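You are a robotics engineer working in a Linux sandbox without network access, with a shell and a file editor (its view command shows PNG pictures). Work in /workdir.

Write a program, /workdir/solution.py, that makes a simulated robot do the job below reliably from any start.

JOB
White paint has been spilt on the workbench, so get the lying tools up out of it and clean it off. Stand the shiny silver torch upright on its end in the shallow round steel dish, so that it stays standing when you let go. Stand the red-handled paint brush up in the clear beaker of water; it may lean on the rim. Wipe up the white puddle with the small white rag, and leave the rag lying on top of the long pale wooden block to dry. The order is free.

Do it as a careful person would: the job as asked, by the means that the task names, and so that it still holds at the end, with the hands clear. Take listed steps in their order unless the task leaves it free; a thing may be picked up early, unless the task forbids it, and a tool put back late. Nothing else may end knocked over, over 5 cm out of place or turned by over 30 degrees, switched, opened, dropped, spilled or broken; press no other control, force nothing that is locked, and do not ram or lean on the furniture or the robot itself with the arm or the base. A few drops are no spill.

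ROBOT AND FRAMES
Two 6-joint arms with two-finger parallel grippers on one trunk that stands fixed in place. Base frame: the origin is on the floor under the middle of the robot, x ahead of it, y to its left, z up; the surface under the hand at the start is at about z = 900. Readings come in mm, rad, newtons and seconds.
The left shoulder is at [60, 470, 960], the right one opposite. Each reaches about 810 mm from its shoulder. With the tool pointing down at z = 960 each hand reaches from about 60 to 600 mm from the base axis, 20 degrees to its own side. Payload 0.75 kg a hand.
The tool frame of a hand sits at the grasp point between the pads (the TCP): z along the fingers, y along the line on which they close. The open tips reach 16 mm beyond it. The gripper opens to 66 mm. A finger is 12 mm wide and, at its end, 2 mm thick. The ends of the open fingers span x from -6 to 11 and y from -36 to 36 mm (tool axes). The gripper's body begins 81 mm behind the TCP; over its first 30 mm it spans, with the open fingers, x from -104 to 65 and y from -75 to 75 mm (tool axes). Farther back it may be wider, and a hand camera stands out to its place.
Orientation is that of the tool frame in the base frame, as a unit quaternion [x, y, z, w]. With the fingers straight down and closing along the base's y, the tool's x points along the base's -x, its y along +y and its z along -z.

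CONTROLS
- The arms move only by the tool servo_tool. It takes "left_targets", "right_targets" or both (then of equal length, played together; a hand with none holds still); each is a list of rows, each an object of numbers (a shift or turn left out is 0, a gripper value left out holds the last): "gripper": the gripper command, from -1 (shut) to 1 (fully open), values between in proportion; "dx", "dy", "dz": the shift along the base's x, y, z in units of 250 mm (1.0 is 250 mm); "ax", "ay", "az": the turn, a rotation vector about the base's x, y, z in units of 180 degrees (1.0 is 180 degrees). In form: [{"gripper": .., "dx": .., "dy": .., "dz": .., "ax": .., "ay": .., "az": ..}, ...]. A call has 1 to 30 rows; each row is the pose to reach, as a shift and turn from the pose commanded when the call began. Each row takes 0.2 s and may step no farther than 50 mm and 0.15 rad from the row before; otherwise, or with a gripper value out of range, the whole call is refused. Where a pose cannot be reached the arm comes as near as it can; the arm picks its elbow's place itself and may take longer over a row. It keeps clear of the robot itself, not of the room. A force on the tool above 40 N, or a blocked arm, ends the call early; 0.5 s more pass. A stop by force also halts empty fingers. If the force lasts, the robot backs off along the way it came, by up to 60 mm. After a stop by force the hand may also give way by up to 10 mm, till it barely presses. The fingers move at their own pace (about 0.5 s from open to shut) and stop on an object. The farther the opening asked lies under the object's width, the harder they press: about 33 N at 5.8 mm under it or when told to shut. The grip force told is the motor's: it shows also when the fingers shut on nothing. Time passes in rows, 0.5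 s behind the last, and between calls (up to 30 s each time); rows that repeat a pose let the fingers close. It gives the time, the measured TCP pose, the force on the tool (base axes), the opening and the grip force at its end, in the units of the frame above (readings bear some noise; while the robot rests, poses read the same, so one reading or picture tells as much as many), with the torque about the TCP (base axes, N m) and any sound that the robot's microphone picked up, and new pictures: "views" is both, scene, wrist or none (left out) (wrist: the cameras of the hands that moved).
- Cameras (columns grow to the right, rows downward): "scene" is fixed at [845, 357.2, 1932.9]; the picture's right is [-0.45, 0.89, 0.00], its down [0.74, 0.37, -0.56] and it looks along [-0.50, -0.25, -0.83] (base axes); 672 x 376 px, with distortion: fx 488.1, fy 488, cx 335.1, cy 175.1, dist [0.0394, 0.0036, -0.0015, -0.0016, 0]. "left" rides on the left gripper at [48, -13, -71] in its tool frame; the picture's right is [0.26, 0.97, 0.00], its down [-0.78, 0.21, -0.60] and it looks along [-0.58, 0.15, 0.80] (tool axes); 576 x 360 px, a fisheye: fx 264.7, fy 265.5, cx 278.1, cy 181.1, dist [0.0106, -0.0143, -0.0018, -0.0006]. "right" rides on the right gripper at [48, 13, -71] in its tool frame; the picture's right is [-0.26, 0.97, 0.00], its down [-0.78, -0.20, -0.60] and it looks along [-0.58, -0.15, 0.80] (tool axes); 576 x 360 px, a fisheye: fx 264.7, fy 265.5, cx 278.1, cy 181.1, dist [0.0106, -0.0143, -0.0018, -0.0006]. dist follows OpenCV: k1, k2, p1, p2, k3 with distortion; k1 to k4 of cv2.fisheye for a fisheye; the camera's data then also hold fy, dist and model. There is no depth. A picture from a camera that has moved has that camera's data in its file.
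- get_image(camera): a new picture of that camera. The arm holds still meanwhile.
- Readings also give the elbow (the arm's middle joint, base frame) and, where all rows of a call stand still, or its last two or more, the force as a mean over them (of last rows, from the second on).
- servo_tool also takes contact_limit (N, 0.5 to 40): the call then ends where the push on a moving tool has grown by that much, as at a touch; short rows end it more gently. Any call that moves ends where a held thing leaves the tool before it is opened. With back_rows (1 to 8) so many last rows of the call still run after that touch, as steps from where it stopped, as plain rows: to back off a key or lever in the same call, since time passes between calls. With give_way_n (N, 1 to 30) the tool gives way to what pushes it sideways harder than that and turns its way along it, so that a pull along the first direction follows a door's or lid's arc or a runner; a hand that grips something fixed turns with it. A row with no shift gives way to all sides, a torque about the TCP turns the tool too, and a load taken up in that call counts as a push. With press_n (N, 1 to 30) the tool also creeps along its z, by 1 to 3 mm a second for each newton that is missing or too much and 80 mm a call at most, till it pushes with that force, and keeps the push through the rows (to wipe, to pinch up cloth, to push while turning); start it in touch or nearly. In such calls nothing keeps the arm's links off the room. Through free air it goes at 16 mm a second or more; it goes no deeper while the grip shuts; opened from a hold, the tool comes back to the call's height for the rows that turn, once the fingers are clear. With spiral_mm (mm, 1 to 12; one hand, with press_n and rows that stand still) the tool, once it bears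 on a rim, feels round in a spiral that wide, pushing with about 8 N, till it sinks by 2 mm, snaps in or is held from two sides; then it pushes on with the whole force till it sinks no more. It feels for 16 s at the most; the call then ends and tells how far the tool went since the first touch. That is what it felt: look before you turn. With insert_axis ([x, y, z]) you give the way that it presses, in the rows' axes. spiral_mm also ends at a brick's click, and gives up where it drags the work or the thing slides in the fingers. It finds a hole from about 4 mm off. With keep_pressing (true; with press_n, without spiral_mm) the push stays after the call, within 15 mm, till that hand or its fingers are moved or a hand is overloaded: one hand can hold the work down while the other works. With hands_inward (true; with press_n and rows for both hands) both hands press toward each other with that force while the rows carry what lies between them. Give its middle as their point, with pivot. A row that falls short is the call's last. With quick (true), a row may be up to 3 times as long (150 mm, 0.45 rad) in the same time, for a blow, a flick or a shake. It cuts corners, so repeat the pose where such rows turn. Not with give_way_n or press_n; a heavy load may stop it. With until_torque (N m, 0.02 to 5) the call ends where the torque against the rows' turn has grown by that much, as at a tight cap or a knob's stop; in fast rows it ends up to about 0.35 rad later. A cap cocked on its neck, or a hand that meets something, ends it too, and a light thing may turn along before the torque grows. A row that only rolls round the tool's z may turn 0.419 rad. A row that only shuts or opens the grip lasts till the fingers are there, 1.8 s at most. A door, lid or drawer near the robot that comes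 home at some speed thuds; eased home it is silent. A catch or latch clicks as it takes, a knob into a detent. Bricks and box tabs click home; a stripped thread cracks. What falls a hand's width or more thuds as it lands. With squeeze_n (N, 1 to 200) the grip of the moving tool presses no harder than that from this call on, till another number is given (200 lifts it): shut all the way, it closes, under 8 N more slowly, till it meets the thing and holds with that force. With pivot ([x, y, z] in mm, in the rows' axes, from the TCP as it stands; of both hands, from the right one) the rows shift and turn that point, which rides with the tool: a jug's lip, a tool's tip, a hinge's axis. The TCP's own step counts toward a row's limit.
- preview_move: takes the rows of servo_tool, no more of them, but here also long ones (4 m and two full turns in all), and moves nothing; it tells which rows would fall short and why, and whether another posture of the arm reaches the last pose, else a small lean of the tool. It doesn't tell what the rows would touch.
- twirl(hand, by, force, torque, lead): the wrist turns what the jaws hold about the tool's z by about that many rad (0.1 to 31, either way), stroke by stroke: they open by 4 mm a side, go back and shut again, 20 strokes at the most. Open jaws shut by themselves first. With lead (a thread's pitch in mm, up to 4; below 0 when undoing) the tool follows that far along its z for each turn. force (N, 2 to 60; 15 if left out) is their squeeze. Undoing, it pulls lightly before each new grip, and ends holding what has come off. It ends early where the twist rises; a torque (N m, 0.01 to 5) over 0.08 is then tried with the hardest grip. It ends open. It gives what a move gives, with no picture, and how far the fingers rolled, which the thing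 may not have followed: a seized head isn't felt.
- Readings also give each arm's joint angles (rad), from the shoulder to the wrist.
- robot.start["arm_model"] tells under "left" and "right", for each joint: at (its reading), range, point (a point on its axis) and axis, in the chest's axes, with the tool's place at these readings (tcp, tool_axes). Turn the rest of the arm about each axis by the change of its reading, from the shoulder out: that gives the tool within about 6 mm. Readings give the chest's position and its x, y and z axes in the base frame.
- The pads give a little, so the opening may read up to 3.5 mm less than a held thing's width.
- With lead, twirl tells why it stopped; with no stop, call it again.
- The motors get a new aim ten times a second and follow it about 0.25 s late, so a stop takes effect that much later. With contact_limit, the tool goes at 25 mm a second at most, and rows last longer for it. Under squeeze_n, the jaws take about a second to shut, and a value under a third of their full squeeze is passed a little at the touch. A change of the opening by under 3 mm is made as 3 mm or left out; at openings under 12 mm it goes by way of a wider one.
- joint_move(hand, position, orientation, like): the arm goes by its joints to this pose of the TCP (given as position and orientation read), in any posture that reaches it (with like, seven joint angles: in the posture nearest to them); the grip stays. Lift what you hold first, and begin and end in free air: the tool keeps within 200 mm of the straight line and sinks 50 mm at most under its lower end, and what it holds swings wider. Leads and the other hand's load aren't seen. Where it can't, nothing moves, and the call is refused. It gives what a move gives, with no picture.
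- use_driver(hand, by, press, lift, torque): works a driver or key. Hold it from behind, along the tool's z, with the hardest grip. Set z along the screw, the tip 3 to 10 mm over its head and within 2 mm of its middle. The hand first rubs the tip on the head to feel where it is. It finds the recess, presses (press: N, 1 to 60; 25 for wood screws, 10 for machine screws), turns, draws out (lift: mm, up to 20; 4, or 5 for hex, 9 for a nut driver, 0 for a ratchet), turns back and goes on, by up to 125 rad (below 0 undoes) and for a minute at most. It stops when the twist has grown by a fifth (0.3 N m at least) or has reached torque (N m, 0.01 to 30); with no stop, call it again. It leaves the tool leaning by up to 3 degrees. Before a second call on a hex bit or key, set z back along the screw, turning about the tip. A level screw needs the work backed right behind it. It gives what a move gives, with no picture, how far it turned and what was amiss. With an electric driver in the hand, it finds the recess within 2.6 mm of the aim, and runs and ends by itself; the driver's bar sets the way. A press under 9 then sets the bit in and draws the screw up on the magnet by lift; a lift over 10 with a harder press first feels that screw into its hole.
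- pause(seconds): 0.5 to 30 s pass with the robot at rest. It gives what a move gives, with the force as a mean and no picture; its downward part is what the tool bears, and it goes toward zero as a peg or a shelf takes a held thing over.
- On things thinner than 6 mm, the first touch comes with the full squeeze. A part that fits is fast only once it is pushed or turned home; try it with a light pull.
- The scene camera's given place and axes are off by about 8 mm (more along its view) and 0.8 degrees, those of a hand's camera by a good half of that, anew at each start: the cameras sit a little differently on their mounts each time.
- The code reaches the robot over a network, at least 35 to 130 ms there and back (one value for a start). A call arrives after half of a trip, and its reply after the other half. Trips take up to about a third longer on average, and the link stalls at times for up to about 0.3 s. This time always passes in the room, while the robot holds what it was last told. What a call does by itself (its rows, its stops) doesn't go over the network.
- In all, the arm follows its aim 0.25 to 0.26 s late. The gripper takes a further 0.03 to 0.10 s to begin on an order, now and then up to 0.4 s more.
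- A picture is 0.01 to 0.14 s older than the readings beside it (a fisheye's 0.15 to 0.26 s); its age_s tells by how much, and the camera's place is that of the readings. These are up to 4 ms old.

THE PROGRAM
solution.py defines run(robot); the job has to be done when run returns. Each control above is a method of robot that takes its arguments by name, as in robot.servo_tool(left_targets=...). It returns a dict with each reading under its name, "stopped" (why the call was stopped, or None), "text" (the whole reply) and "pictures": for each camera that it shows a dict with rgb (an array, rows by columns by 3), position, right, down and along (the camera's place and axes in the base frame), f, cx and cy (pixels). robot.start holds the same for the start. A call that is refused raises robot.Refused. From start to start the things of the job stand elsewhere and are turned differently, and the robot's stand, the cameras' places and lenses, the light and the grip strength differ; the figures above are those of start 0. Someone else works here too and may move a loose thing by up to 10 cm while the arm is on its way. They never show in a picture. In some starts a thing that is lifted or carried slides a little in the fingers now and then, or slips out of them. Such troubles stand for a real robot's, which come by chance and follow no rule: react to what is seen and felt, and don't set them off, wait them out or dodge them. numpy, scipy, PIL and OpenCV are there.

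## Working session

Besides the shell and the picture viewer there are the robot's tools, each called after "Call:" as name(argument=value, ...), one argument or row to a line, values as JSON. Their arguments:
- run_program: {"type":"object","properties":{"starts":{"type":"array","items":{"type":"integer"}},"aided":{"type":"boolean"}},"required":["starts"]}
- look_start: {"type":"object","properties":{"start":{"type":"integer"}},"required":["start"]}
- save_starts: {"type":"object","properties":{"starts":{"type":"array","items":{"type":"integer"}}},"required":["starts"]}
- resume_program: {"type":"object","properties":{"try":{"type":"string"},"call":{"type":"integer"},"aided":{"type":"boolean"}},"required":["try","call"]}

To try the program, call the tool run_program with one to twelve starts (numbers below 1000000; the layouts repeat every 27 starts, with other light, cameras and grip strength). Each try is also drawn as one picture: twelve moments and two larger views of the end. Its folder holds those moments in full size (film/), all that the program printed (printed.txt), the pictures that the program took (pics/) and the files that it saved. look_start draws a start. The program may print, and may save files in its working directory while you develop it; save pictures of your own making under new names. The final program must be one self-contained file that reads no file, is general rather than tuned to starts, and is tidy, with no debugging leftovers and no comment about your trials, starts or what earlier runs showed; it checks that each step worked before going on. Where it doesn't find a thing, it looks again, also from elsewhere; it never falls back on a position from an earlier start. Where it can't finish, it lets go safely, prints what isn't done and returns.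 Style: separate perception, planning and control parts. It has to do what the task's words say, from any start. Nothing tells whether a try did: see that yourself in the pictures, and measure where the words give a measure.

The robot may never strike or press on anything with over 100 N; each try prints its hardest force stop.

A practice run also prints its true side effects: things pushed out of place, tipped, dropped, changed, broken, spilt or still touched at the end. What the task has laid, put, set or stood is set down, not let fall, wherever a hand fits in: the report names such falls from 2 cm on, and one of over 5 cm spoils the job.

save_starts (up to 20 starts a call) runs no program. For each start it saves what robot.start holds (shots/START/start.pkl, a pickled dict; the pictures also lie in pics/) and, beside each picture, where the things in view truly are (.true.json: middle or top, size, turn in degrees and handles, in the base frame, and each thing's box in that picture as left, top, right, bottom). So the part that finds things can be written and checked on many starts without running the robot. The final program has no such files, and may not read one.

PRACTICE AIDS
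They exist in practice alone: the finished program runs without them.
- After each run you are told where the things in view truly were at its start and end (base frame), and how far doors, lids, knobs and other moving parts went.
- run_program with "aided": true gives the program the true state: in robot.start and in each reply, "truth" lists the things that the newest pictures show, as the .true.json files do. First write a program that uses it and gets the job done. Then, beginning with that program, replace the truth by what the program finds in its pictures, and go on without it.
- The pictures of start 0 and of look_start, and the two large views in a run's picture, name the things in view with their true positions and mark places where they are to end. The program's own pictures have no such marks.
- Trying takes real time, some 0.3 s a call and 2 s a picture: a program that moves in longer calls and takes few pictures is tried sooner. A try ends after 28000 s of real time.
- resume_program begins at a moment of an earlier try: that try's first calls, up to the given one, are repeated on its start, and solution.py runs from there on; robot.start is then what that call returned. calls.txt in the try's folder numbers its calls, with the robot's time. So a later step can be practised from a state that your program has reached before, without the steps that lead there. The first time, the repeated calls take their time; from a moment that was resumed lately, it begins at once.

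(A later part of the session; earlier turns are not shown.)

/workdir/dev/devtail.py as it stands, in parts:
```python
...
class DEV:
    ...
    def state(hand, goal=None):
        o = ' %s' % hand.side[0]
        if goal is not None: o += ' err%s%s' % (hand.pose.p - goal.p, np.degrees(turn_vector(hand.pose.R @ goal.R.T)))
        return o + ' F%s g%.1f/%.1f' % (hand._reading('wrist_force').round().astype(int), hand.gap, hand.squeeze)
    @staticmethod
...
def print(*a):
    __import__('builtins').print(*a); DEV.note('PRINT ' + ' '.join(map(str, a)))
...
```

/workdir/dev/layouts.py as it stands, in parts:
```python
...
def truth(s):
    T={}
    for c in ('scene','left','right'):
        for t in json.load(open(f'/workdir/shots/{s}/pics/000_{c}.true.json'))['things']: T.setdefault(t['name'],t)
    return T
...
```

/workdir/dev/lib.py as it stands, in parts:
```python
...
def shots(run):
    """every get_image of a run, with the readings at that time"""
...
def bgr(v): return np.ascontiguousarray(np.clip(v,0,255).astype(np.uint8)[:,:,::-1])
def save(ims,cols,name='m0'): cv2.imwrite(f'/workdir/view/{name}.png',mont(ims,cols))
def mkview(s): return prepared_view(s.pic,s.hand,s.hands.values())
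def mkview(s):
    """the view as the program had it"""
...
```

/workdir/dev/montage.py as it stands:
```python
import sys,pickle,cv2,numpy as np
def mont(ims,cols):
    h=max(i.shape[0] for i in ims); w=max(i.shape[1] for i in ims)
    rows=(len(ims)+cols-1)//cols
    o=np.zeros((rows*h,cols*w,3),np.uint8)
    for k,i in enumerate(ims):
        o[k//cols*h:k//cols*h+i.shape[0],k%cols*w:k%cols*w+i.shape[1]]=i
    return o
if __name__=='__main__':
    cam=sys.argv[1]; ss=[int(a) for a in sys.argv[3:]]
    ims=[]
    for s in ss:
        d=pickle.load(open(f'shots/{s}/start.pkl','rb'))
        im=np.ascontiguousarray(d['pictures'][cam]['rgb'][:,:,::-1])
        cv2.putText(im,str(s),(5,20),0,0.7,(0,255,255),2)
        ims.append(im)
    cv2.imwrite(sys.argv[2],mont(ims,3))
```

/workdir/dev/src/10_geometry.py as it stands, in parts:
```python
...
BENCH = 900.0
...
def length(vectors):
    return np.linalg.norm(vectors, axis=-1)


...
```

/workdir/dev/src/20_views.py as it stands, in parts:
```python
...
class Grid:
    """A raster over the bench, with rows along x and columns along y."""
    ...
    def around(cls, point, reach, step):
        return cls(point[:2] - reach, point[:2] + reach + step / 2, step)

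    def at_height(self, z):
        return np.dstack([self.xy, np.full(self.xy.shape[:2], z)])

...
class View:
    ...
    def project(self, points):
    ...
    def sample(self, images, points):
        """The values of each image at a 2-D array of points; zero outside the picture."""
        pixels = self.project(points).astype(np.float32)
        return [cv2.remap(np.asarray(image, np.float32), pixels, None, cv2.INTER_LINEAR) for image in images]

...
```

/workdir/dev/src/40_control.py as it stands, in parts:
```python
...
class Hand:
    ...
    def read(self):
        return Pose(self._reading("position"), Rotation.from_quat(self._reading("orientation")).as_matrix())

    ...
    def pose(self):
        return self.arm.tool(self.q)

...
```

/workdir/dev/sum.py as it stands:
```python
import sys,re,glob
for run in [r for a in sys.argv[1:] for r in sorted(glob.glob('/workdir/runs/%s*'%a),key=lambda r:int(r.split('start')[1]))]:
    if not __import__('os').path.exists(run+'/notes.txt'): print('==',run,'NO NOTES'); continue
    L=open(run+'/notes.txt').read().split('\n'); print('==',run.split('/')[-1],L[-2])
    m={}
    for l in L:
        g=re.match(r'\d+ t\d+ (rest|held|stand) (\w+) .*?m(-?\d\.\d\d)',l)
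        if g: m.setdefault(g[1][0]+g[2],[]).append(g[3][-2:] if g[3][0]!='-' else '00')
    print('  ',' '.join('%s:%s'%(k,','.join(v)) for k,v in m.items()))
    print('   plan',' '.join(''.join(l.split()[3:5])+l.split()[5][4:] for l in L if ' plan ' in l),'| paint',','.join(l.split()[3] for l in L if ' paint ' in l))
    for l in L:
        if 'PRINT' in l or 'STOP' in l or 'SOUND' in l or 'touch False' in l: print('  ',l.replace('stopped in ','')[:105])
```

Call:
run_program(
  starts=[44,45,46,47,48,49],
  aided=true,
)

```text
start 44: the program ran to its end; ended at 889 s after 419 calls; force stops 0; side effects: none; picture: runs/040_start44/film.png
truly, at the start (base frame, mm): torch middle [424.0, 138.0, 922.0], turned 16.0 degrees; steel parts dish middle [646.0, 87.0, 921.0], turned 16.0 degrees; paint brush middle [444.0, -400.0, 908.0], turned 87.0 degrees; water beaker middle [547.0, -80.0, 960.0], turned -107.0 degrees; white rag middle [595.0, 241.0, 903.0], its own corners [[542.0, 257.0, 903.0], [614.0, 193.0, 903.0], [647.0, 223.0, 903.0], [575.0, 287.0, 903.0]], 100% lying open; maple offcut middle [464.0, 431.0, 910.0], turned 50.0 degrees; guitar neck middle [204.0, -771.0, 992.0], turned -21.0 degrees; inner neck holder bar middle [259.0, -807.0, 1020.0], turned to -0.0 degrees (shut 0.0, open 110.0); sixth tuning peg middle [36.0, -662.0, 975.0], turned to 0.0 degrees (shut 0.0, open 360.0); outer neck holder bar middle [95.0, -746.0, 980.0], turned to 0.6 degrees (shut 0.0, open 110.0); fifth tuning peg middle [1.0, -651.0, 966.0], turned to 0.0 degrees (shut 0.0, open 360.0); G guitar string middle [282.0, -815.0, 933.0]; B guitar string middle [300.0, -821.0, 941.0]; high E guitar string middle [324.0, -824.0, 944.0]; sanding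 block middle [628.0, -539.0, 910.0], turned -42.0 degrees; D guitar string middle [277.0, -820.0, 930.0]
truly, at the end (base frame, mm): torch middle [640.0, 91.0, 996.0], turned -32.0 degrees; steel parts dish middle [646.0, 87.0, 921.0], turned 16.0 degrees; paint brush middle [572.0, -73.0, 1002.0], turned -165.0 degrees; water beaker middle [547.0, -80.0, 960.0], turned -107.0 degrees; white rag middle [452.0, 420.0, 924.0], its own corners [[451.0, 373.0, 923.0], [495.0, 433.0, 923.0], [468.0, 466.0, 923.0], [414.0, 396.0, 923.0]], 98% lying open; maple offcut middle [464.0, 431.0, 910.0], turned 50.0 degrees; guitar neck middle [204.0, -771.0, 992.0], turned -21.0 degrees; inner neck holder bar middle [259.0, -807.0, 1020.0], turned to -0.0 degrees (shut 0.0, open 110.0); sixth tuning peg middle [36.0, -662.0, 975.0], turned to 0.0 degrees (shut 0.0, open 360.0); outer neck holder bar middle [95.0, -746.0, 980.0], turned to 0.6 degrees (shut 0.0, open 110.0); fifth tuning peg middle [1.0, -651.0, 966.0], turned to 0.0 degrees (shut 0.0, open 360.0); G guitar string middle [282.0, -815.0, 933.0]; B guitar string middle [300.0, -821.0, 941.0]; high E guitar string middle [324.0, -824.0, 944.0]; D guitar string middle [277.0, -820.0, 930.0]; A guitar string middle [282.0, -833.0, 932.0]
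truly, parts that move: inner neck holder bar turns from 0 (shut) to 110 (open) degrees: -0 at the start, -0 to -0 on the way, -0 at the end; sixth tuning peg turns from 0 (shut) to 360 (open) degrees: 0 at the start, 0 to 0 on the way, 0 at the end; outer neck holder bar turns from 0 (shut) to 110 (open) degrees: 0.6 at the start, 0.6 to 0.6 on the way, 0.6 at the end; fifth tuning peg turns from 0 (shut) to 360 (open) degrees: 0 at the start, 0 to 0 on the way, 0 at the end; fourth tuning peg turns from 0 (shut) to 360 (open) degrees: 0 at the start, 0 to 0 on the way, 0 at the end; cleaner start key slides from 0 (shut) to 2 (open) mm: -0 at the start, -0 to -0 on the way, -0 at the end; cleaner lid turns from 0 (shut) to 105 (open) degrees: -0 at the start, -0 to -0 on the way, -0 at the end; buffing wheel turns from 0 (shut) to 360 (open) degrees: 0 at the start, 0 to 0 on the way, 0 at the end
Setback: the brush does not sit well in the fingers.

start 45: the program ran to its end; ended at 977 s after 389 calls; force stops 0; side effects: none; picture: runs/040_start45/film.png
truly, at the start (base frame, mm): torch middle [455.0, 114.0, 922.0], turned -89.0 degrees; steel parts dish middle [598.0, 99.0, 921.0], turned 101.0 degrees; paint brush middle [428.0, -389.0, 908.0], turned 176.0 degrees; water beaker middle [512.0, -140.0, 960.0], turned -21.0 degrees; white rag middle [545.0, 241.0, 903.0], its own corners [[492.0, 257.0, 903.0], [564.0, 193.0, 903.0], [597.0, 223.0, 903.0], [525.0, 287.0, 903.0]], 100% lying open; maple offcut middle [390.0, 522.0, 910.0], turned -20.0 degrees; guitar neck middle [154.0, -771.0, 992.0], turned -21.0 degrees; inner neck holder bar middle [209.0, -807.0, 1020.0], turned to -0.0 degrees (shut 0.0, open 110.0); sanding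 block middle [578.0, -539.0, 910.0], turned -42.0 degrees; sixth tuning peg middle [-14.0, -662.0, 975.0], turned to 0.0 degrees (shut 0.0, open 360.0); high E guitar string middle [274.0, -824.0, 944.0]; B guitar string middle [250.0, -821.0, 941.0]; outer neck holder bar middle [45.0, -746.0, 980.0], turned to 0.6 degrees (shut 0.0, open 110.0); G guitar string middle [232.0, -815.0, 933.0]; D guitar string middle [227.0, -820.0, 930.0]; A guitar string middle [232.0, -833.0, 932.0]
truly, at the end (base frame, mm): torch middle [593.0, 100.0, 996.0], turned -7.0 degrees; steel parts dish middle [598.0, 99.0, 921.0], turned 101.0 degrees; paint brush middle [537.0, -132.0, 1003.0], turned -166.0 degrees; water beaker middle [512.0, -140.0, 960.0], turned -21.0 degrees; white rag middle [375.0, 525.0, 928.0], its own corners [[331.0, 534.0, 923.0], [406.0, 494.0, 923.0], [419.0, 512.0, 923.0], [342.0, 552.0, 923.0]], 69% lying open; maple offcut middle [390.0, 522.0, 910.0], turned -20.0 degrees; guitar neck middle [154.0, -771.0, 992.0], turned -21.0 degrees; inner neck holder bar middle [209.0, -807.0, 1020.0], turned to -0.0 degrees (shut 0.0, open 110.0); old bridge plate middle [550.0, 500.0, 906.0], turned -90.0 degrees; sixth tuning peg middle [-14.0, -662.0, 975.0], turned to 0.0 degrees (shut 0.0, open 360.0); sanding block middle [578.0, -539.0, 910.0], turned -42.0 degrees; outer neck holder bar middle [45.0, -746.0, 980.0], turned to 0.6 degrees (shut 0.0, open 110.0); high E guitar string middle [274.0, -824.0, 944.0]; B guitar string middle [250.0, -821.0, 941.0]; G guitar string middle [232.0, -815.0, 933.0]; fifth tuning peg middle [-49.0, -651.0, 966.0], turned to 0.0 degrees (shut 0.0, open 360.0)
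truly, parts that move: inner neck holder bar turns from 0 (shut) to 110 (open) degrees: -0 at the start, -0 to -0 on the way, -0 at the end; sixth tuning peg turns from 0 (shut) to 360 (open) degrees: 0 at the start, 0 to 0 on the way, 0 at the end; outer neck holder bar turns from 0 (shut) to 110 (open) degrees: 0.6 at the start, 0.6 to 0.6 on the way, 0.6 at the end; fifth tuning peg turns from 0 (shut) to 360 (open) degrees: 0 at the start, 0 to 0 on the way, 0 at the end; cleaner start key slides from 0 (shut) to 2 (open) mm: -0 at the start, -0 to -0 on the way, -0 at the end; cleaner lid turns from 0 (shut) to 105 (open) degrees: -0 at the start, -0 to -0 on the way, -0 at the end; buffing wheel turns from 0 (shut) to 360 (open) degrees: 0 at the start, 0 to 0 on the way, 0 at the end; kitchen scale tare button slides from 0 (shut) to 2 (open) mm: -0 at the start, -0 to -0 on the way, -0 at the end

start 46: the program ran to its end; ended at 714 s after 322 calls; force stops 0; side effects: none; picture: runs/040_start46/film.png
truly, at the start (base frame, mm): torch middle [369.0, 57.0, 922.0], turned -88.0 degrees; steel parts dish middle [490.0, 30.0, 921.0], turned -90.0 degrees; paint brush middle [421.0, -292.0, 908.0], turned 62.0 degrees; water beaker middle [460.0, -120.0, 960.0], turned -90.0 degrees; white rag middle [495.0, 191.0, 903.0], its own corners [[442.0, 207.0, 903.0], [514.0, 143.0, 903.0], [547.0, 173.0, 903.0], [475.0, 237.0, 903.0]], 100% lying open; maple offcut middle [321.0, 304.0, 910.0], turned -76.0 degrees; old bridge plate middle [500.0, 450.0, 906.0], turned -90.0 degrees; sanding block middle [528.0, -589.0, 910.0], turned -42.0 degrees; dull control plate middle [590.0, 430.0, 901.0], turned -95.0 degrees; black meter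 plug middle [597.0, -720.0, 967.0], turned -86.0 degrees; guitar neck middle [104.0, -821.0, 992.0], turned -21.0 degrees; inner neck holder bar middle [159.0, -857.0, 1020.0], turned to -0.0 degrees (shut 0.0, open 110.0); spare knob middle [654.0, -574.0, 912.0], turned -50.0 degrees; red meter plug middle [606.0, -738.0, 967.0], turned -86.0 degrees
truly, at the end (base frame, mm): torch middle [486.0, 30.0, 996.0], turned 0.0 degrees; steel parts dish middle [490.0, 30.0, 921.0], turned -90.0 degrees; paint brush middle [486.0, -117.0, 1002.0], turned -175.0 degrees; water beaker middle [460.0, -120.0, 960.0], turned -90.0 degrees; white rag middle [318.0, 311.0, 925.0], its own corners [[289.0, 350.0, 923.0], [302.0, 272.0, 923.0], [339.0, 268.0, 923.0], [332.0, 353.0, 923.0]], 79% lying open; maple offcut middle [321.0, 304.0, 910.0], turned -76.0 degrees; old bridge plate middle [500.0, 450.0, 906.0], turned -90.0 degrees; sanding block middle [528.0, -589.0, 910.0], turned -42.0 degrees; dull control plate middle [590.0, 430.0, 901.0], turned -95.0 degrees; guitar neck middle [104.0, -821.0, 992.0], turned -21.0 degrees; inner neck holder bar middle [159.0, -857.0, 1020.0], turned to -0.0 degrees (shut 0.0, open 110.0)
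truly, parts that move: inner neck holder bar turns from 0 (shut) to 110 (open) degrees: -0 at the start, -0 to -0 on the way, -0 at the end; cleaner start key slides from 0 (shut) to 2 (open) mm: -0 at the start, -0 to -0 on the way, -0 at the end; cleaner lid turns from 0 (shut) to 105 (open) degrees: -0 at the start, -0 to -0 on the way, -0 at the end; buffing wheel turns from 0 (shut) to 360 (open) degrees: 0 at the start, 0 to 0 on the way, 0 at the end; kitchen scale tare button slides from 0 (shut) to 2 (open) mm: -0 at the start, -0 to -0 on the way, -0 at the end; buffer power key slides from 0 (shut) to 2 (open) mm: -0 at the start, -0 to -0 on the way, -0 at the end; peg winder handle turns from 0 (shut) to 360 (open) degrees: 0 at the start, 0 to 0 on the way, 0 at the end; multimeter dial turns from 0 (shut) to 180 (open) degrees: 0 at the start, 0 to 0 on the way, 0 at the end

start 47: the program ran to its end; ended at 751 s after 338 calls; force stops 0; side effects: none; picture: runs/040_start47/film.png
truly, at the start (base frame, mm): torch middle [373.0, 124.0, 922.0], turned 65.0 degrees; steel parts dish middle [584.0, 85.0, 921.0], turned 164.0 degrees; paint brush middle [471.0, -291.0, 908.0], turned -159.0 degrees; water beaker middle [510.0, -140.0, 960.0], turned -150.0 degrees; white rag middle [545.0, 241.0, 903.0], its own corners [[492.0, 257.0, 903.0], [564.0, 193.0, 903.0], [597.0, 223.0, 903.0], [525.0, 287.0, 903.0]], 100% lying open; maple offcut middle [461.0, 395.0, 910.0], turned 174.0 degrees; old bridge plate middle [550.0, 500.0, 906.0], turned -90.0 degrees; guitar neck middle [154.0, -771.0, 992.0], turned -21.0 degrees; inner neck holder bar middle [209.0, -807.0, 1020.0], turned to -0.0 degrees (shut 0.0, open 110.0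); sanding block middle [578.0, -539.0, 910.0], turned -42.0 degrees; high E guitar string middle [274.0, -824.0, 944.0]; B guitar string middle [250.0, -821.0, 941.0]; G guitar string middle [232.0, -815.0, 933.0]; D guitar string middle [227.0, -820.0, 930.0]; dull control plate middle [640.0, 480.0, 901.0], turned -95.0 degrees; A guitar string middle [232.0, -833.0, 932.0]
truly, at the end (base frame, mm): torch middle [583.0, 92.0, 996.0], turned -64.0 degrees; steel parts dish middle [584.0, 85.0, 921.0], turned 164.0 degrees; paint brush middle [506.0, -114.0, 1002.0], turned -83.0 degrees; water beaker middle [510.0, -140.0, 960.0], turned -149.0 degrees; white rag middle [454.0, 392.0, 925.0], its own corners [[423.0, 366.0, 923.0], [482.0, 368.0, 923.0], [497.0, 401.0, 923.0], [416.0, 409.0, 923.0]], 68% lying open; maple offcut middle [461.0, 395.0, 910.0], turned 174.0 degrees; guitar neck middle [154.0, -771.0, 992.0], turned -21.0 degrees; inner neck holder bar middle [209.0, -807.0, 1020.0], turned to -0.0 degrees (shut 0.0, open 110.0); old bridge plate middle [550.0, 500.0, 906.0], turned -90.0 degrees; outer neck holder bar middle [45.0, -746.0, 980.0], turned to 0.6 degrees (shut 0.0, open 110.0); sanding block middle [578.0, -539.0, 910.0], turned -42.0 degrees; high E guitar string middle [274.0, -824.0, 944.0]; B guitar string middle [250.0, -821.0, 941.0]; G guitar string middle [232.0, -815.0, 933.0]
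truly, parts that move: inner neck holder bar turns from 0 (shut) to 110 (open) degrees: -0 at the start, -0 to -0 on the way, -0 at the end; cleaner start key slides from 0 (shut) to 2 (open) mm: -0 at the start, -0 to -0 on the way, -0 at the end; cleaner lid turns from 0 (shut) to 105 (open) degrees: -0 at the start, -0 to -0 on the way, -0 at the end; buffing wheel turns from 0 (shut) to 360 (open) degrees: 0 at the start, 0 to 0 on the way, 0 at the end; kitchen scale tare button slides from 0 (shut) to 2 (open) mm: -0 at the start, -0 to -0 on the way, -0 at the end; outer neck holder bar turns from 0 (shut) to 110 (open) degrees: 0.6 at the start, 0.6 to 0.6 on the way, 0.6 at the end; buffer power key slides from 0 (shut) to 2 (open) mm: -0 at the start, -0 to -0 on the way, -0 at the end; peg winder handle turns from 0 (shut) to 360 (open) degrees: 0 at the start, 0 to 0 on the way, 0 at the end
Setback: the beaker is out of reach.

start 48: the program ran to its end; ended at 755 s after 345 calls; force stops 0; side effects: none; picture: runs/040_start48/film.png
truly, at the start (base frame, mm): torch middle [358.0, 144.0, 922.0], turned -80.0 degrees; steel parts dish middle [531.0, 43.0, 921.0], turned -85.0 degrees; paint brush middle [341.0, -449.0, 908.0], turned 165.0 degrees; water beaker middle [429.0, -139.0, 960.0], turned 92.0 degrees; white rag middle [495.0, 191.0, 903.0], its own corners [[442.0, 207.0, 903.0], [514.0, 143.0, 903.0], [547.0, 173.0, 903.0], [475.0, 237.0, 903.0]], 100% lying open; maple offcut middle [315.0, 432.0, 910.0], turned 56.0 degrees; old bridge plate middle [500.0, 450.0, 906.0], turned -90.0 degrees; sanding block middle [528.0, -589.0, 910.0], turned -42.0 degrees; dull control plate middle [590.0, 430.0, 901.0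], turned -95.0 degrees; black meter plug middle [597.0, -720.0, 967.0], turned -86.0 degrees; guitar neck middle [104.0, -821.0, 992.0], turned -21.0 degrees; inner neck holder bar middle [159.0, -857.0, 1020.0], turned to -0.0 degrees (shut 0.0, open 110.0); spare knob middle [654.0, -574.0, 912.0], turned -50.0 degrees; red meter plug middle [606.0, -738.0, 967.0], turned -86.0 degrees; neck screw middle [496.0, -798.0, 920.0], turned -111.0 degrees
truly, at the end (base frame, mm): torch middle [528.0, 43.0, 996.0], turned 33.0 degrees; steel parts dish middle [531.0, 43.0, 921.0], turned -85.0 degrees; paint brush middle [454.0, -130.0, 1002.0], turned -160.0 degrees; water beaker middle [429.0, -139.0, 960.0], turned 92.0 degrees; white rag middle [314.0, 424.0, 924.0], its own corners [[310.0, 375.0, 923.0], [354.0, 445.0, 923.0], [324.0, 471.0, 923.0], [274.0, 400.0, 923.0]], 98% lying open; maple offcut middle [315.0, 432.0, 910.0], turned 56.0 degrees; old bridge plate middle [500.0, 450.0, 906.0], turned -90.0 degrees; sanding block middle [528.0, -589.0, 910.0], turned -42.0 degrees; dull control plate middle [590.0, 430.0, 901.0], turned -95.0 degrees; guitar neck middle [104.0, -821.0, 992.0], turned -21.0 degrees; inner neck holder bar middle [159.0, -857.0, 1020.0], turned to -0.0 degrees (shut 0.0, open 110.0)
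truly, parts that move: inner neck holder bar turns from 0 (shut) to 110 (open) degrees: -0 at the start, -0 to -0 on the way, -0 at the end; cleaner start key slides from 0 (shut) to 2 (open) mm: -0 at the start, -0 to -0 on the way, -0 at the end; cleaner lid turns from 0 (shut) to 105 (open) degrees: -0 at the start, -0 to -0 on the way, -0 at the end; buffing wheel turns from 0 (shut) to 360 (open) degrees: 0 at the start, 0 to 0 on the way, 0 at the end; buffer power key slides from 0 (shut) to 2 (open) mm: -0 at the start, -0 to -0 on the way, -0 at the end; multimeter dial turns from 0 (shut) to 180 (open) degrees: 0 at the start, 0 to 0 on the way, 0 at the end; kitchen scale tare button slides from 0 (shut) to 2 (open) mm: -0 at the start, -0 to -0 on the way, -0 at the end; red tool case lid turns from 0 (shut) to 115 (open) degrees: -0 at the start, -0 to -0 on the way, -0 at the end
Setback: the thing slipped out of the fingers.

start 49: the program ran to its end; ended at 1054 s after 405 calls; force stops 0; side effects: none; picture: runs/040_start49/film.png
truly, at the start (base frame, mm): torch middle [390.0, 165.0, 922.0], turned -79.0 degrees; steel parts dish middle [574.0, 86.0, 921.0], turned 2.0 degrees; paint brush middle [565.0, -319.0, 908.0], turned 15.0 degrees; water beaker middle [546.0, -74.0, 960.0], turned -172.0 degrees; white rag middle [595.0, 241.0, 903.0], its own corners [[542.0, 257.0, 903.0], [614.0, 193.0, 903.0], [647.0, 223.0, 903.0], [575.0, 287.0, 903.0]], 100% lying open; maple offcut middle [415.0, 471.0, 910.0], turned -143.0 degrees; guitar neck middle [204.0, -771.0, 992.0], turned -21.0 degrees; inner neck holder bar middle [259.0, -807.0, 1020.0], turned to -0.0 degrees (shut 0.0, open 110.0); outer neck holder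 bar middle [95.0, -746.0, 980.0], turned to 0.6 degrees (shut 0.0, open 110.0); old bridge plate middle [600.0, 500.0, 906.0], turned -90.0 degrees; G guitar string middle [282.0, -815.0, 933.0]; B guitar string middle [300.0, -821.0, 941.0]; high E guitar string middle [324.0, -824.0, 944.0]; sanding block middle [628.0, -539.0, 910.0], turned -42.0 degrees; D guitar string middle [277.0, -820.0, 930.0]; A guitar string middle [282.0, -833.0, 932.0]
truly, at the end (base frame, mm): torch middle [568.0, 85.0, 996.0], turned 2.0 degrees; steel parts dish middle [574.0, 86.0, 921.0], turned 2.0 degrees; paint brush middle [561.0, -52.0, 1002.0], turned -124.0 degrees; water beaker middle [546.0, -74.0, 960.0], turned -172.0 degrees; white rag middle [406.0, 462.0, 924.0], its own corners [[393.0, 417.0, 923.0], [449.0, 467.0, 923.0], [431.0, 505.0, 923.0], [363.0, 448.0, 923.0]], 95% lying open; maple offcut middle [415.0, 471.0, 910.0], turned -143.0 degrees; guitar neck middle [204.0, -771.0, 992.0], turned -21.0 degrees; inner neck holder bar middle [259.0, -807.0, 1020.0], turned to -0.0 degrees (shut 0.0, open 110.0); sixth tuning peg middle [36.0, -662.0, 975.0], turned to 0.0 degrees (shut 0.0, open 360.0); outer neck holder bar middle [95.0, -746.0, 980.0], turned to 0.6 degrees (shut 0.0, open 110.0); fifth tuning peg middle [1.0, -651.0, 966.0], turned to 0.0 degrees (shut 0.0, open 360.0); G guitar string middle [282.0, -815.0, 933.0]; B guitar string middle [300.0, -821.0, 941.0]; high E guitar string middle [324.0, -824.0, 944.0]; D guitar string middle [277.0, -820.0, 930.0]; A guitar string middle [282.0, -833.0, 932.0]
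truly, parts that move: inner neck holder bar turns from 0 (shut) to 110 (open) degrees: -0 at the start, -0 to -0 on the way, -0 at the end; outer neck holder bar turns from 0 (shut) to 110 (open) degrees: 0.6 at the start, 0.6 to 0.6 on the way, 0.6 at the end; cleaner start key slides from 0 (shut) to 2 (open) mm: -0 at the start, -0 to -0 on the way, -0 at the end; cleaner lid turns from 0 (shut) to 105 (open) degrees: -0 at the start, -0 to -0 on the way, -0 at the end; buffing wheel turns from 0 (shut) to 360 (open) degrees: 0 at the start, 0 to 0 on the way, 0 at the end; kitchen scale tare button slides from 0 (shut) to 2 (open) mm: -0 at the start, -0 to -0 on the way, -0 at the end; buffer power key slides from 0 (shut) to 2 (open) mm: -0 at the start, -0 to -0 on the way, -0 at the end; screwdriver case lid turns from 0 (shut) to 115 (open) degrees: -0 at the start, -0 to -0 on the way, -0 at the end
Setback: the thing slipped out of the fingers.
```

```bash
cd /workdir; python dev/sum.py 040 | cut -c1-260
```

```text
== 040_start44 420 t889 END cpu 39 mem 421
   rdish:61,60 rtorch:73,79 rbeaker:42,39,36,37 rbrush:81,73,82,72 rblock:85,81 rrag:77,66,80,78,79 rpuddle:97 htorch:36,27,28 storch:28,30,32 hbrush:68,39,77,54,53,53,55 sbrush:25,73,60
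   plan torchleft1.5 torchleft1.5 ragleft1.1 brushright1.6 brushright1.6 brushright1.6 brushright1.6 | paint 4270,2842,2524,1312,916,929,882,837,796,792,785,554,601,583,551
   73 t104 STOP row 2 (left hand): the held thing left the tool; the commanded pose is now the measured one
   317 t754 PRINT Setback: the brush does not sit well in the fingers.
== 040_start45 390 t978 END cpu 35 mem 387
   rdish:60,60 rtorch:70,74 rbeaker:45,43,44 rbrush:81,73 rblock:81,82 rrag:71,71,77,68 rpuddle:96 htorch:31,26,24 storch:34,26 hbrush:68,59,56,56,56 sbrush:74,64
   plan torchleft1.2 torchleft1.2 ragleft0.7 brushright2.1 brushright2.1 | paint 4268,4275,3278,2812,1847,1577,1312,1217,1152,1125,1087,1053,979,979,916,853,826,819,812,808
== 040_start46 323 t714 END cpu 31 mem 377
   rdish:60,57 rtorch:68,64 rbeaker:44,40 rbrush:72,79 rblock:81,81 rrag:75,71,76,69 rpuddle:91 htorch:32,26,25 storch:34,29 hbrush:71,59,58,57 sbrush:75,60
   plan torchleft2.3 torchleft2.3 ragleft1.2 brushright0.9 brushright0.9 | paint 4298,4072,1793,1154,608,446,468,349,360,315,331,430,441
== 040_start47 339 t751 END cpu 37 mem 421
   rdish:62,58 rtorch:65,72 rbeaker:46,38,44,39 rbrush:77,72,77,72 rblock:83,80 rrag:71,72,73,65,66 rpuddle:95 htorch:30,26,27 storch:24,25,27 hbrush:63,53,64,56,55,57 sbrush:20,71,62
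   plan torchleft3.6 torchright20.1 torchleft3.6 torchright20.1 ragleft0.6 brushright9.6 brushright9.6 brushright9.4 brushright9.4 | paint 4239,2468,1336,799,554,522,524,502,475,461,529,472
   254 t624 PRINT Setback: the beaker is out of reach.
== 040_start48 346 t755 END cpu 48 mem 380
   rdish:65,65,58 rtorch:71,73,29,28,33,28,34,71,74 rbeaker:44,44,45,44 rbrush:79,79,69 rblock:74,74,85 rrag:80,80,71,80,81 rpuddle:93 htorch:30,30,27,23 storch:08,38,31 hbrush:66,59,58,58,59 sbrush:71,61
   plan torchleft1.1 torchleft1.1 torchleft1.1 torchleft1.1 ragleft1.7 brushright1.8 brushright1.8 | paint 4444,3226,1714,1400,1044,889,765,585,513,547,529,526
   36 t51 STOP row 5 (left hand): the held thing left the tool; the commanded pose is now the measured one
   36 t51 PRINT Setback: the thing slipped out of the fingers.
== 040_start49 406 t1054 END cpu 37 mem 421
   rdish:59,60 rtorch:71,71 rbeaker:44,41,45 rbrush:79,79,80,79 rblock:83,78 rrag:60,69,79,78,80 rpuddle:94 htorch:34,27,27 storch:29,27,30 sbrush:13,68,64 hbrush:79,60,61,61
   plan torchleft1.1 torchleft1.1 ragleft1.2 brushright1.4 brushright1.4 brushright1.4 brushright1.4 | paint 4208,2956,1778,1618,1350,1287,1145,1060,864,839,801,704,662,688,630,641,569,644,594,585
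   324 t942 STOP row 6 (right hand): the held thing left the tool; the commanded pose is now the measured on
   324 t942 PRINT Setback: the thing slipped out of the fingers.
```

View /workdir/runs/040_start45/film.png

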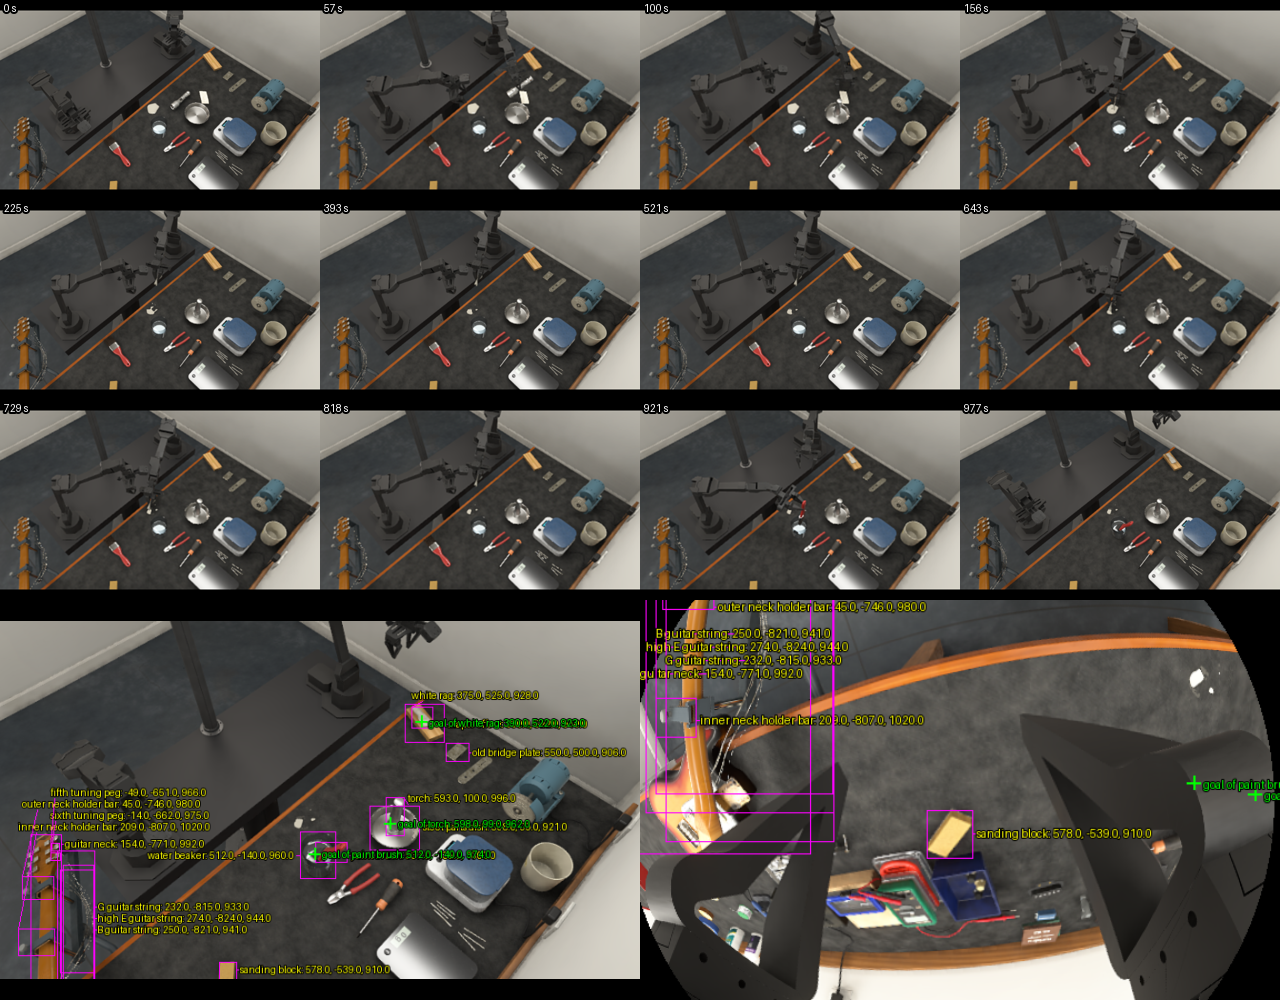

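```bash
cd /workdir; cat dev/paintview.py; grep -E "paint|touch|grip" runs/040_start45/notes.txt | sed -n '3,60p' | cut -c1-120
```

```text
exec(open('/workdir/dev/lib.py').read())
ims=[]; N=9
for run in sys.argv[1:]:
    S=shots(run); row=[]
    for k,s in enumerate(S):
        if 'paint ' in s.notes:
            o=S[k-1]; c=np.array(s.ex['things']['puddle'][0]); v=mkview(o); g=Grid.around(c,90,1.0)
            im=bgr(v.sample([v.colour*55*(0.5+0.5*v.free[...,None])],g.at_height(BENCH))[0]); cv2.putText(im,' '.join(s.notes[s.notes.index('paint'):].split()[1:2])+' t%d'%s.t,(2,12),0,.42,(0,255,255)); row.append(im)
    ims+=(row+[0*row[0]]*N)[:N*math.ceil(len(row)/N)] if row else []
save(ims,N)
31 t49 grip 0 z904.9 l F[-9  7  6] g26.4/32.0
54 t76 touch True l err[-0.8 -1.2  7.2][-0.1 -0.1 -0.2] F[ 3  1 -9] g26.4/31.2
55 t77 grip 66.0 z990.4 l F[ 2 -1 -6] g65.6/0.0
73 t107 touch True l err[ 2.4 -1.1  0.1][-0.5 -0.7  0.1] F[ 0  0 10] g65.6/0.4
74 t109 grip 12.0 z900.5 l F[-2  0 10] g12.1/0.1
75 t110 grip 0 z900.7 l F[ 2  0 10] g5.5/3.4
81 t118 paint 4268 at[362 -52] l F[ 3 -2  7] g5.5/4.3
85 t125 touch True l err[-1.5  0.9  3. ][0.3 0.4 0.3] F[ 1 -2 -7] g5.5/4.2
91 t137 touch True l err[ 0.1 -1.2  5.8][ 0.3 -0.3 -0.2] F[-1  1 -6] g5.5/3.7
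97 t145 paint 4275 at[360 -55] l F[  8 -15   4] g5.5/4.2
101 t152 touch True l err[-0.   1.   2.3][ 0.1 -0.   0.2] F[ 0  3 -9] g5.5/3.7
107 t164 touch True l err[-0.2  0.3  1.8][0.  0.1 0.2] F[ 2 -4 -6] g5.5/4.1
113 t172 paint 3278 at[363 -66] l F[  7 -11   3] g5.5/3.9
117 t178 touch True l err[-0.5 -0.2  3. ][0.3 0.3 0.2] F[-3  4 -9] g5.5/4.9
123 t190 touch True l err[-0.4  0.1  1.6][0.5 0.4 0.2] F[ 0 -1 -7] g5.5/3.8
129 t198 paint 2812 at[366 -78] l F[ 10 -15   3] g5.5/4.4
133 t205 touch True l err[-2.7 -2.2  3.7][-0.1  0.2 -0.2] F[-1  2 -8] g5.5/4.2
139 t217 touch True l err[1.9 0.3 4. ][ 0.4 -0.5  0.2] F[ 0  0 -7] g5.5/4.3
145 t225 paint 1847 at[369 -81] l F[ 10 -14   3] g5.5/4.1
149 t231 touch True l err[-1.7 -0.4  2.5][ 0.1  0.4 -0.1] F[-3  3 -9] g5.5/4.0
155 t267 paint 1577 at[366 -82] l F[  6 -13   4] g5.5/4.3
159 t273 touch True l err[0.2 1.  1.7][ 0.2 -0.1  0.2] F[-2  1 -9] g5.5/4.3
165 t309 paint 1312 at[366 -82] l F[  7 -16   3] g5.5/4.2
169 t315 touch True l err[-0.1  0.3  1.5][ 0.1 -0.  -0.1] F[-2  4 -8] g5.5/4.4
175 t351 paint 1217 at[368 -84] l F[  9 -16   3] g5.5/4.4
179 t357 touch True l err[-1.6  0.5  2.9][ 0.2  0.  -0.2] F[-3  4 -9] g5.5/4.3
185 t393 paint 1152 at[366 -84] l F[  6 -13   1] g5.5/4.5
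191 t401 touch True l err[1.1 0.7 4.4][-0.5 -0.4  0.2] F[ 0 -1 -9] g5.5/4.4
197 t436 paint 1125 at[366 -84] l F[  5 -10   0] g5.5/4.4
201 t443 touch True l err[ 0.4 -0.4  2.9][-0.   0.1 -0.2] F[-1 -2 -7] g5.5/4.5
207 t478 paint 1087 at[366 -84] l F[  6 -14   3] g5.5/4.4
211 t485 touch True l err[-0.1  1.2  3.4][ 0.3  0.  -0.1] F[-1 -1 -8] g5.5/4.2
217 t520 paint 1053 at[366 -84] l F[  9 -17   4] g5.5/4.3
221 t527 touch True l err[-0.3  0.9  3.5][-0.  -0.2 -0.3] F[-3  4 -8] g5.5/3.9
227 t562 paint 979 at[366 -85] l F[  7 -15   3] g5.5/4.2
233 t570 touch True l err[1.2 0.4 5. ][-0.   0.5  0.1] F[-2  1 -6] g5.5/4.6
239 t606 paint 979 at[366 -85] l F[  6 -12   1] g5.5/4.1
243 t612 touch True l err[1.4 0.7 4.4][ 0.  -0.1 -0.1] F[ 1 -3 -7] g5.5/4.4
249 t648 paint 916 at[366 -85] l F[  8 -14   3] g5.5/4.1
253 t654 touch True l err[1.3 0.  2.5][ 0.  -0.4  0.1] F[-2  4 -8] g5.5/4.2
259 t690 paint 853 at[365 -85] l F[ 1 -5 -3] g5.5/3.5
265 t698 touch True l err[0.6 0.6 1.9][-0.2 -0.3 -0.1] F[-2  5 -9] g5.5/3.7
271 t734 paint 826 at[363 -85] l F[  7 -14   3] g5.5/4.0
276 t741 touch True l err[-0.7  2.3  2.8][0.1 0.3 0.5] F[ 0  1 -9] g5.5/4.1
282 t776 paint 819 at[363 -85] l F[  7 -13   2] g5.5/3.9
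287 t784 touch True l err[0.4 0.4 3.8][-0.3  0.2 -0. ] F[-1 -1 -8] g5.5/4.5
293 t819 paint 812 at[363 -85] l F[  7 -14   4] g5.5/4.3
298 t826 touch True l err[-1.1  1.6  3.4][-0.   0.4  0.4] F[ -2   2 -10] g5.5/4.5
304 t862 paint 808 at[363 -85] l F[  7 -14   3] g5.5/3.9
317 t878 touch True l err[-2.4 -0.3  2.6][ 0.2  0.1 -0.2] F[ -1  -1 -11] g5.5/4.1
319 t880 grip 42.0 z926.4 l F[-2 -3 -8] g41.6/0.1
321 t884 grip 66.0 z989.0 l F[10  5  3] g65.6/0.1
335 t908 touch True r err[-0.9  1.   0.2][ 0.4 -0.  -0.6] F[ 5  1 20] g66.0/0.0
336 t910 grip 0 z900.9 r F[ 4 -1 17] g28.2/32.0
366 t943 grip 66.0 z1064.5 r F[0 0 1] g65.6/0.1
373 t958 grip 66.0 z1188.0 l F[ 6 -1  4] g65.6/0.0
374 t959 grip 66.0 z1190.7 r F[ 5 -1 -4] g65.6/0.1
```

```bash
cd /workdir; cat > dev/paintend.py <<'E'
exec(open('/workdir/dev/lib.py').read())
# paintend.py NNN : first, some middle and last paint look of each run, seen by the watching hand
ims=[]; N=8
for run in [r for a in sys.argv[1:] for r in sorted(glob.glob('/workdir/runs/%s*'%a),key=lambda r:int(r.split('start')[1]))]:
    S=shots(run); ks=[k for k,s in enumerate(S) if 'paint ' in s.notes]
    if not ks: continue
    pick=(ks[:6]+[ks[len(ks)*2//3],ks[-1]])
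    for k in (pick+[ks[-1]]*N)[:N]:
        s=S[k]; o=S[k-1]; c=np.array(s.ex['things']['puddle'][0]); v=mkview(o); g=Grid.around(c,90,1.0)
        im=bgr(v.sample([v.colour*50*(0.5+0.5*v.free[...,None])],g.at_height(BENCH))[0]); cv2.putText(im,run.split('start')[1]+': '+' '.join(s.notes[s.notes.index('paint'):].split()[1:2])+' t%d'%s.t,(2,12),0,.42,(0,255,255)); ims.append(im)
save(ims,N)
E
python dev/paintend.py 040
```

```text
(no output)
```

View /workdir/view/m0.png

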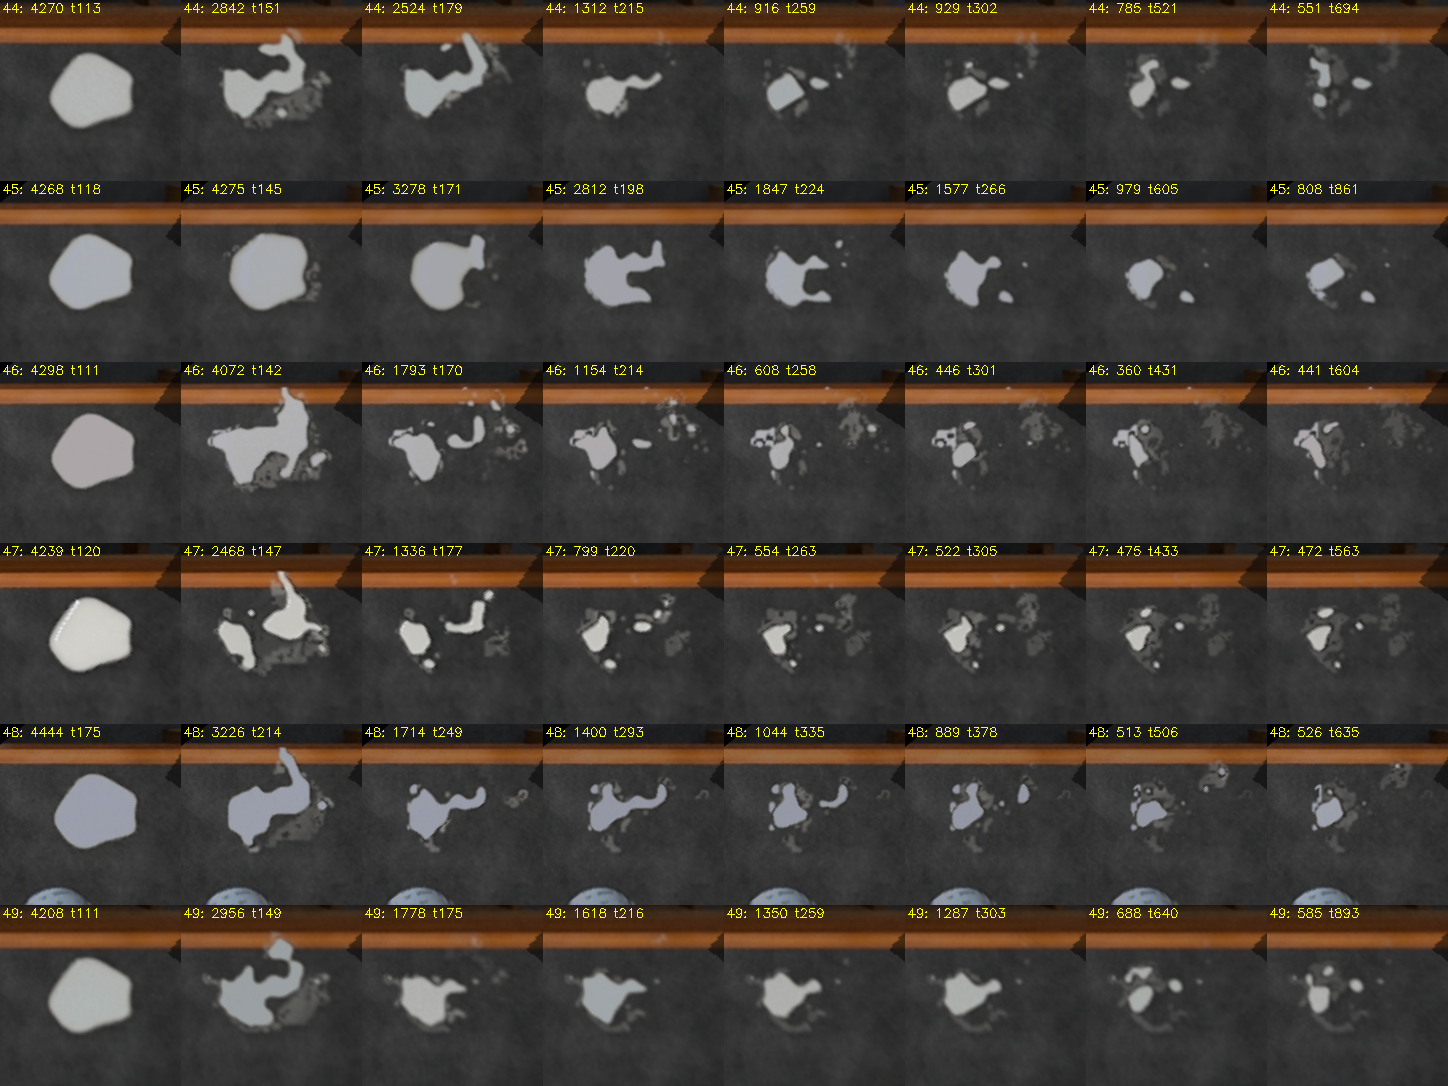

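```bash
cd /workdir; cat > dev/t42.py <<'E'
exec(open('/workdir/dev/lib.py').read())
ims=[]
for run in sorted(glob.glob('/workdir/runs/040*')):
    S=shots(run); ks=[k for k,s in enumerate(S) if 'paint ' in s.notes]
    g=[l for l in open(run+'/notes.txt') if 'plan rag' in l or 'grip 0 ' in l]
    for k in (ks[0],ks[-1]):
        o=S[k-1]; v=mkview(o); h=o.hands['left']; P=h.pose
        u=v.project(P.p); r=75*v.focal[0]/length(P.p-v.pose.p); size=270; kk=size/2/r
        M=np.array([[kk,0,size/2-kk*u[0]],[0,kk,size/2-kk*u[1]]]); im=cv2.warpAffine(bgr(v.rgb),M,(size,size),flags=cv2.INTER_CUBIC)
        cv2.putText(im,run[-2:]+' g%.1f/%.1f'%(h.gap,h.squeeze),(2,12),0,.42,(0,255,255)); ims.append(im)
    print(run[-2:],[x.strip()[-42:] for x in g if 'rag' in x], S[ks[0]].truth['rag'].get('corners'))
save(ims[0::2]+ims[1::2],6)
E
python dev/t42.py
```

```text
44 ['t88 plan rag left cost1.1 along-0 tilt0.70'] [[375.0, 15.0, 1042.0], [333.0, 90.0, 1035.0], [298.0, 70.0, 1036.0], [351.0, 5.0, 1045.0]]
45 ['t91 plan rag left cost0.7 along-0 tilt0.60'] [[331.0, 22.0, 1036.0], [302.0, 103.0, 1033.0], [266.0, 98.0, 1034.0], [311.0, 19.0, 1032.0]]
46 ['t84 plan rag left cost1.2 along-0 tilt0.60'] [[298.0, -35.0, 1037.0], [275.0, 46.0, 1036.0], [235.0, 42.0, 1032.0], [260.0, -35.0, 1041.0]]
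47 ['t89 plan rag left cost0.6 along-0 tilt0.60'] [[336.0, 20.0, 1033.0], [304.0, 98.0, 1028.0], [264.0, 83.0, 1026.0], [309.0, 13.0, 1039.0]]
48 ['147 plan rag left cost1.7 along-0 tilt0.70'] [[282.0, -39.0, 1037.0], [231.0, 31.0, 1029.0], [197.0, 11.0, 1030.0], [247.0, -51.0, 1035.0]]
49 [' t84 plan rag left cost1.2 along0 tilt0.70'] [[359.0, 6.0, 1034.0], [301.0, 72.0, 1032.0], [271.0, 44.0, 1030.0], [335.0, -7.0, 1041.0]]
```

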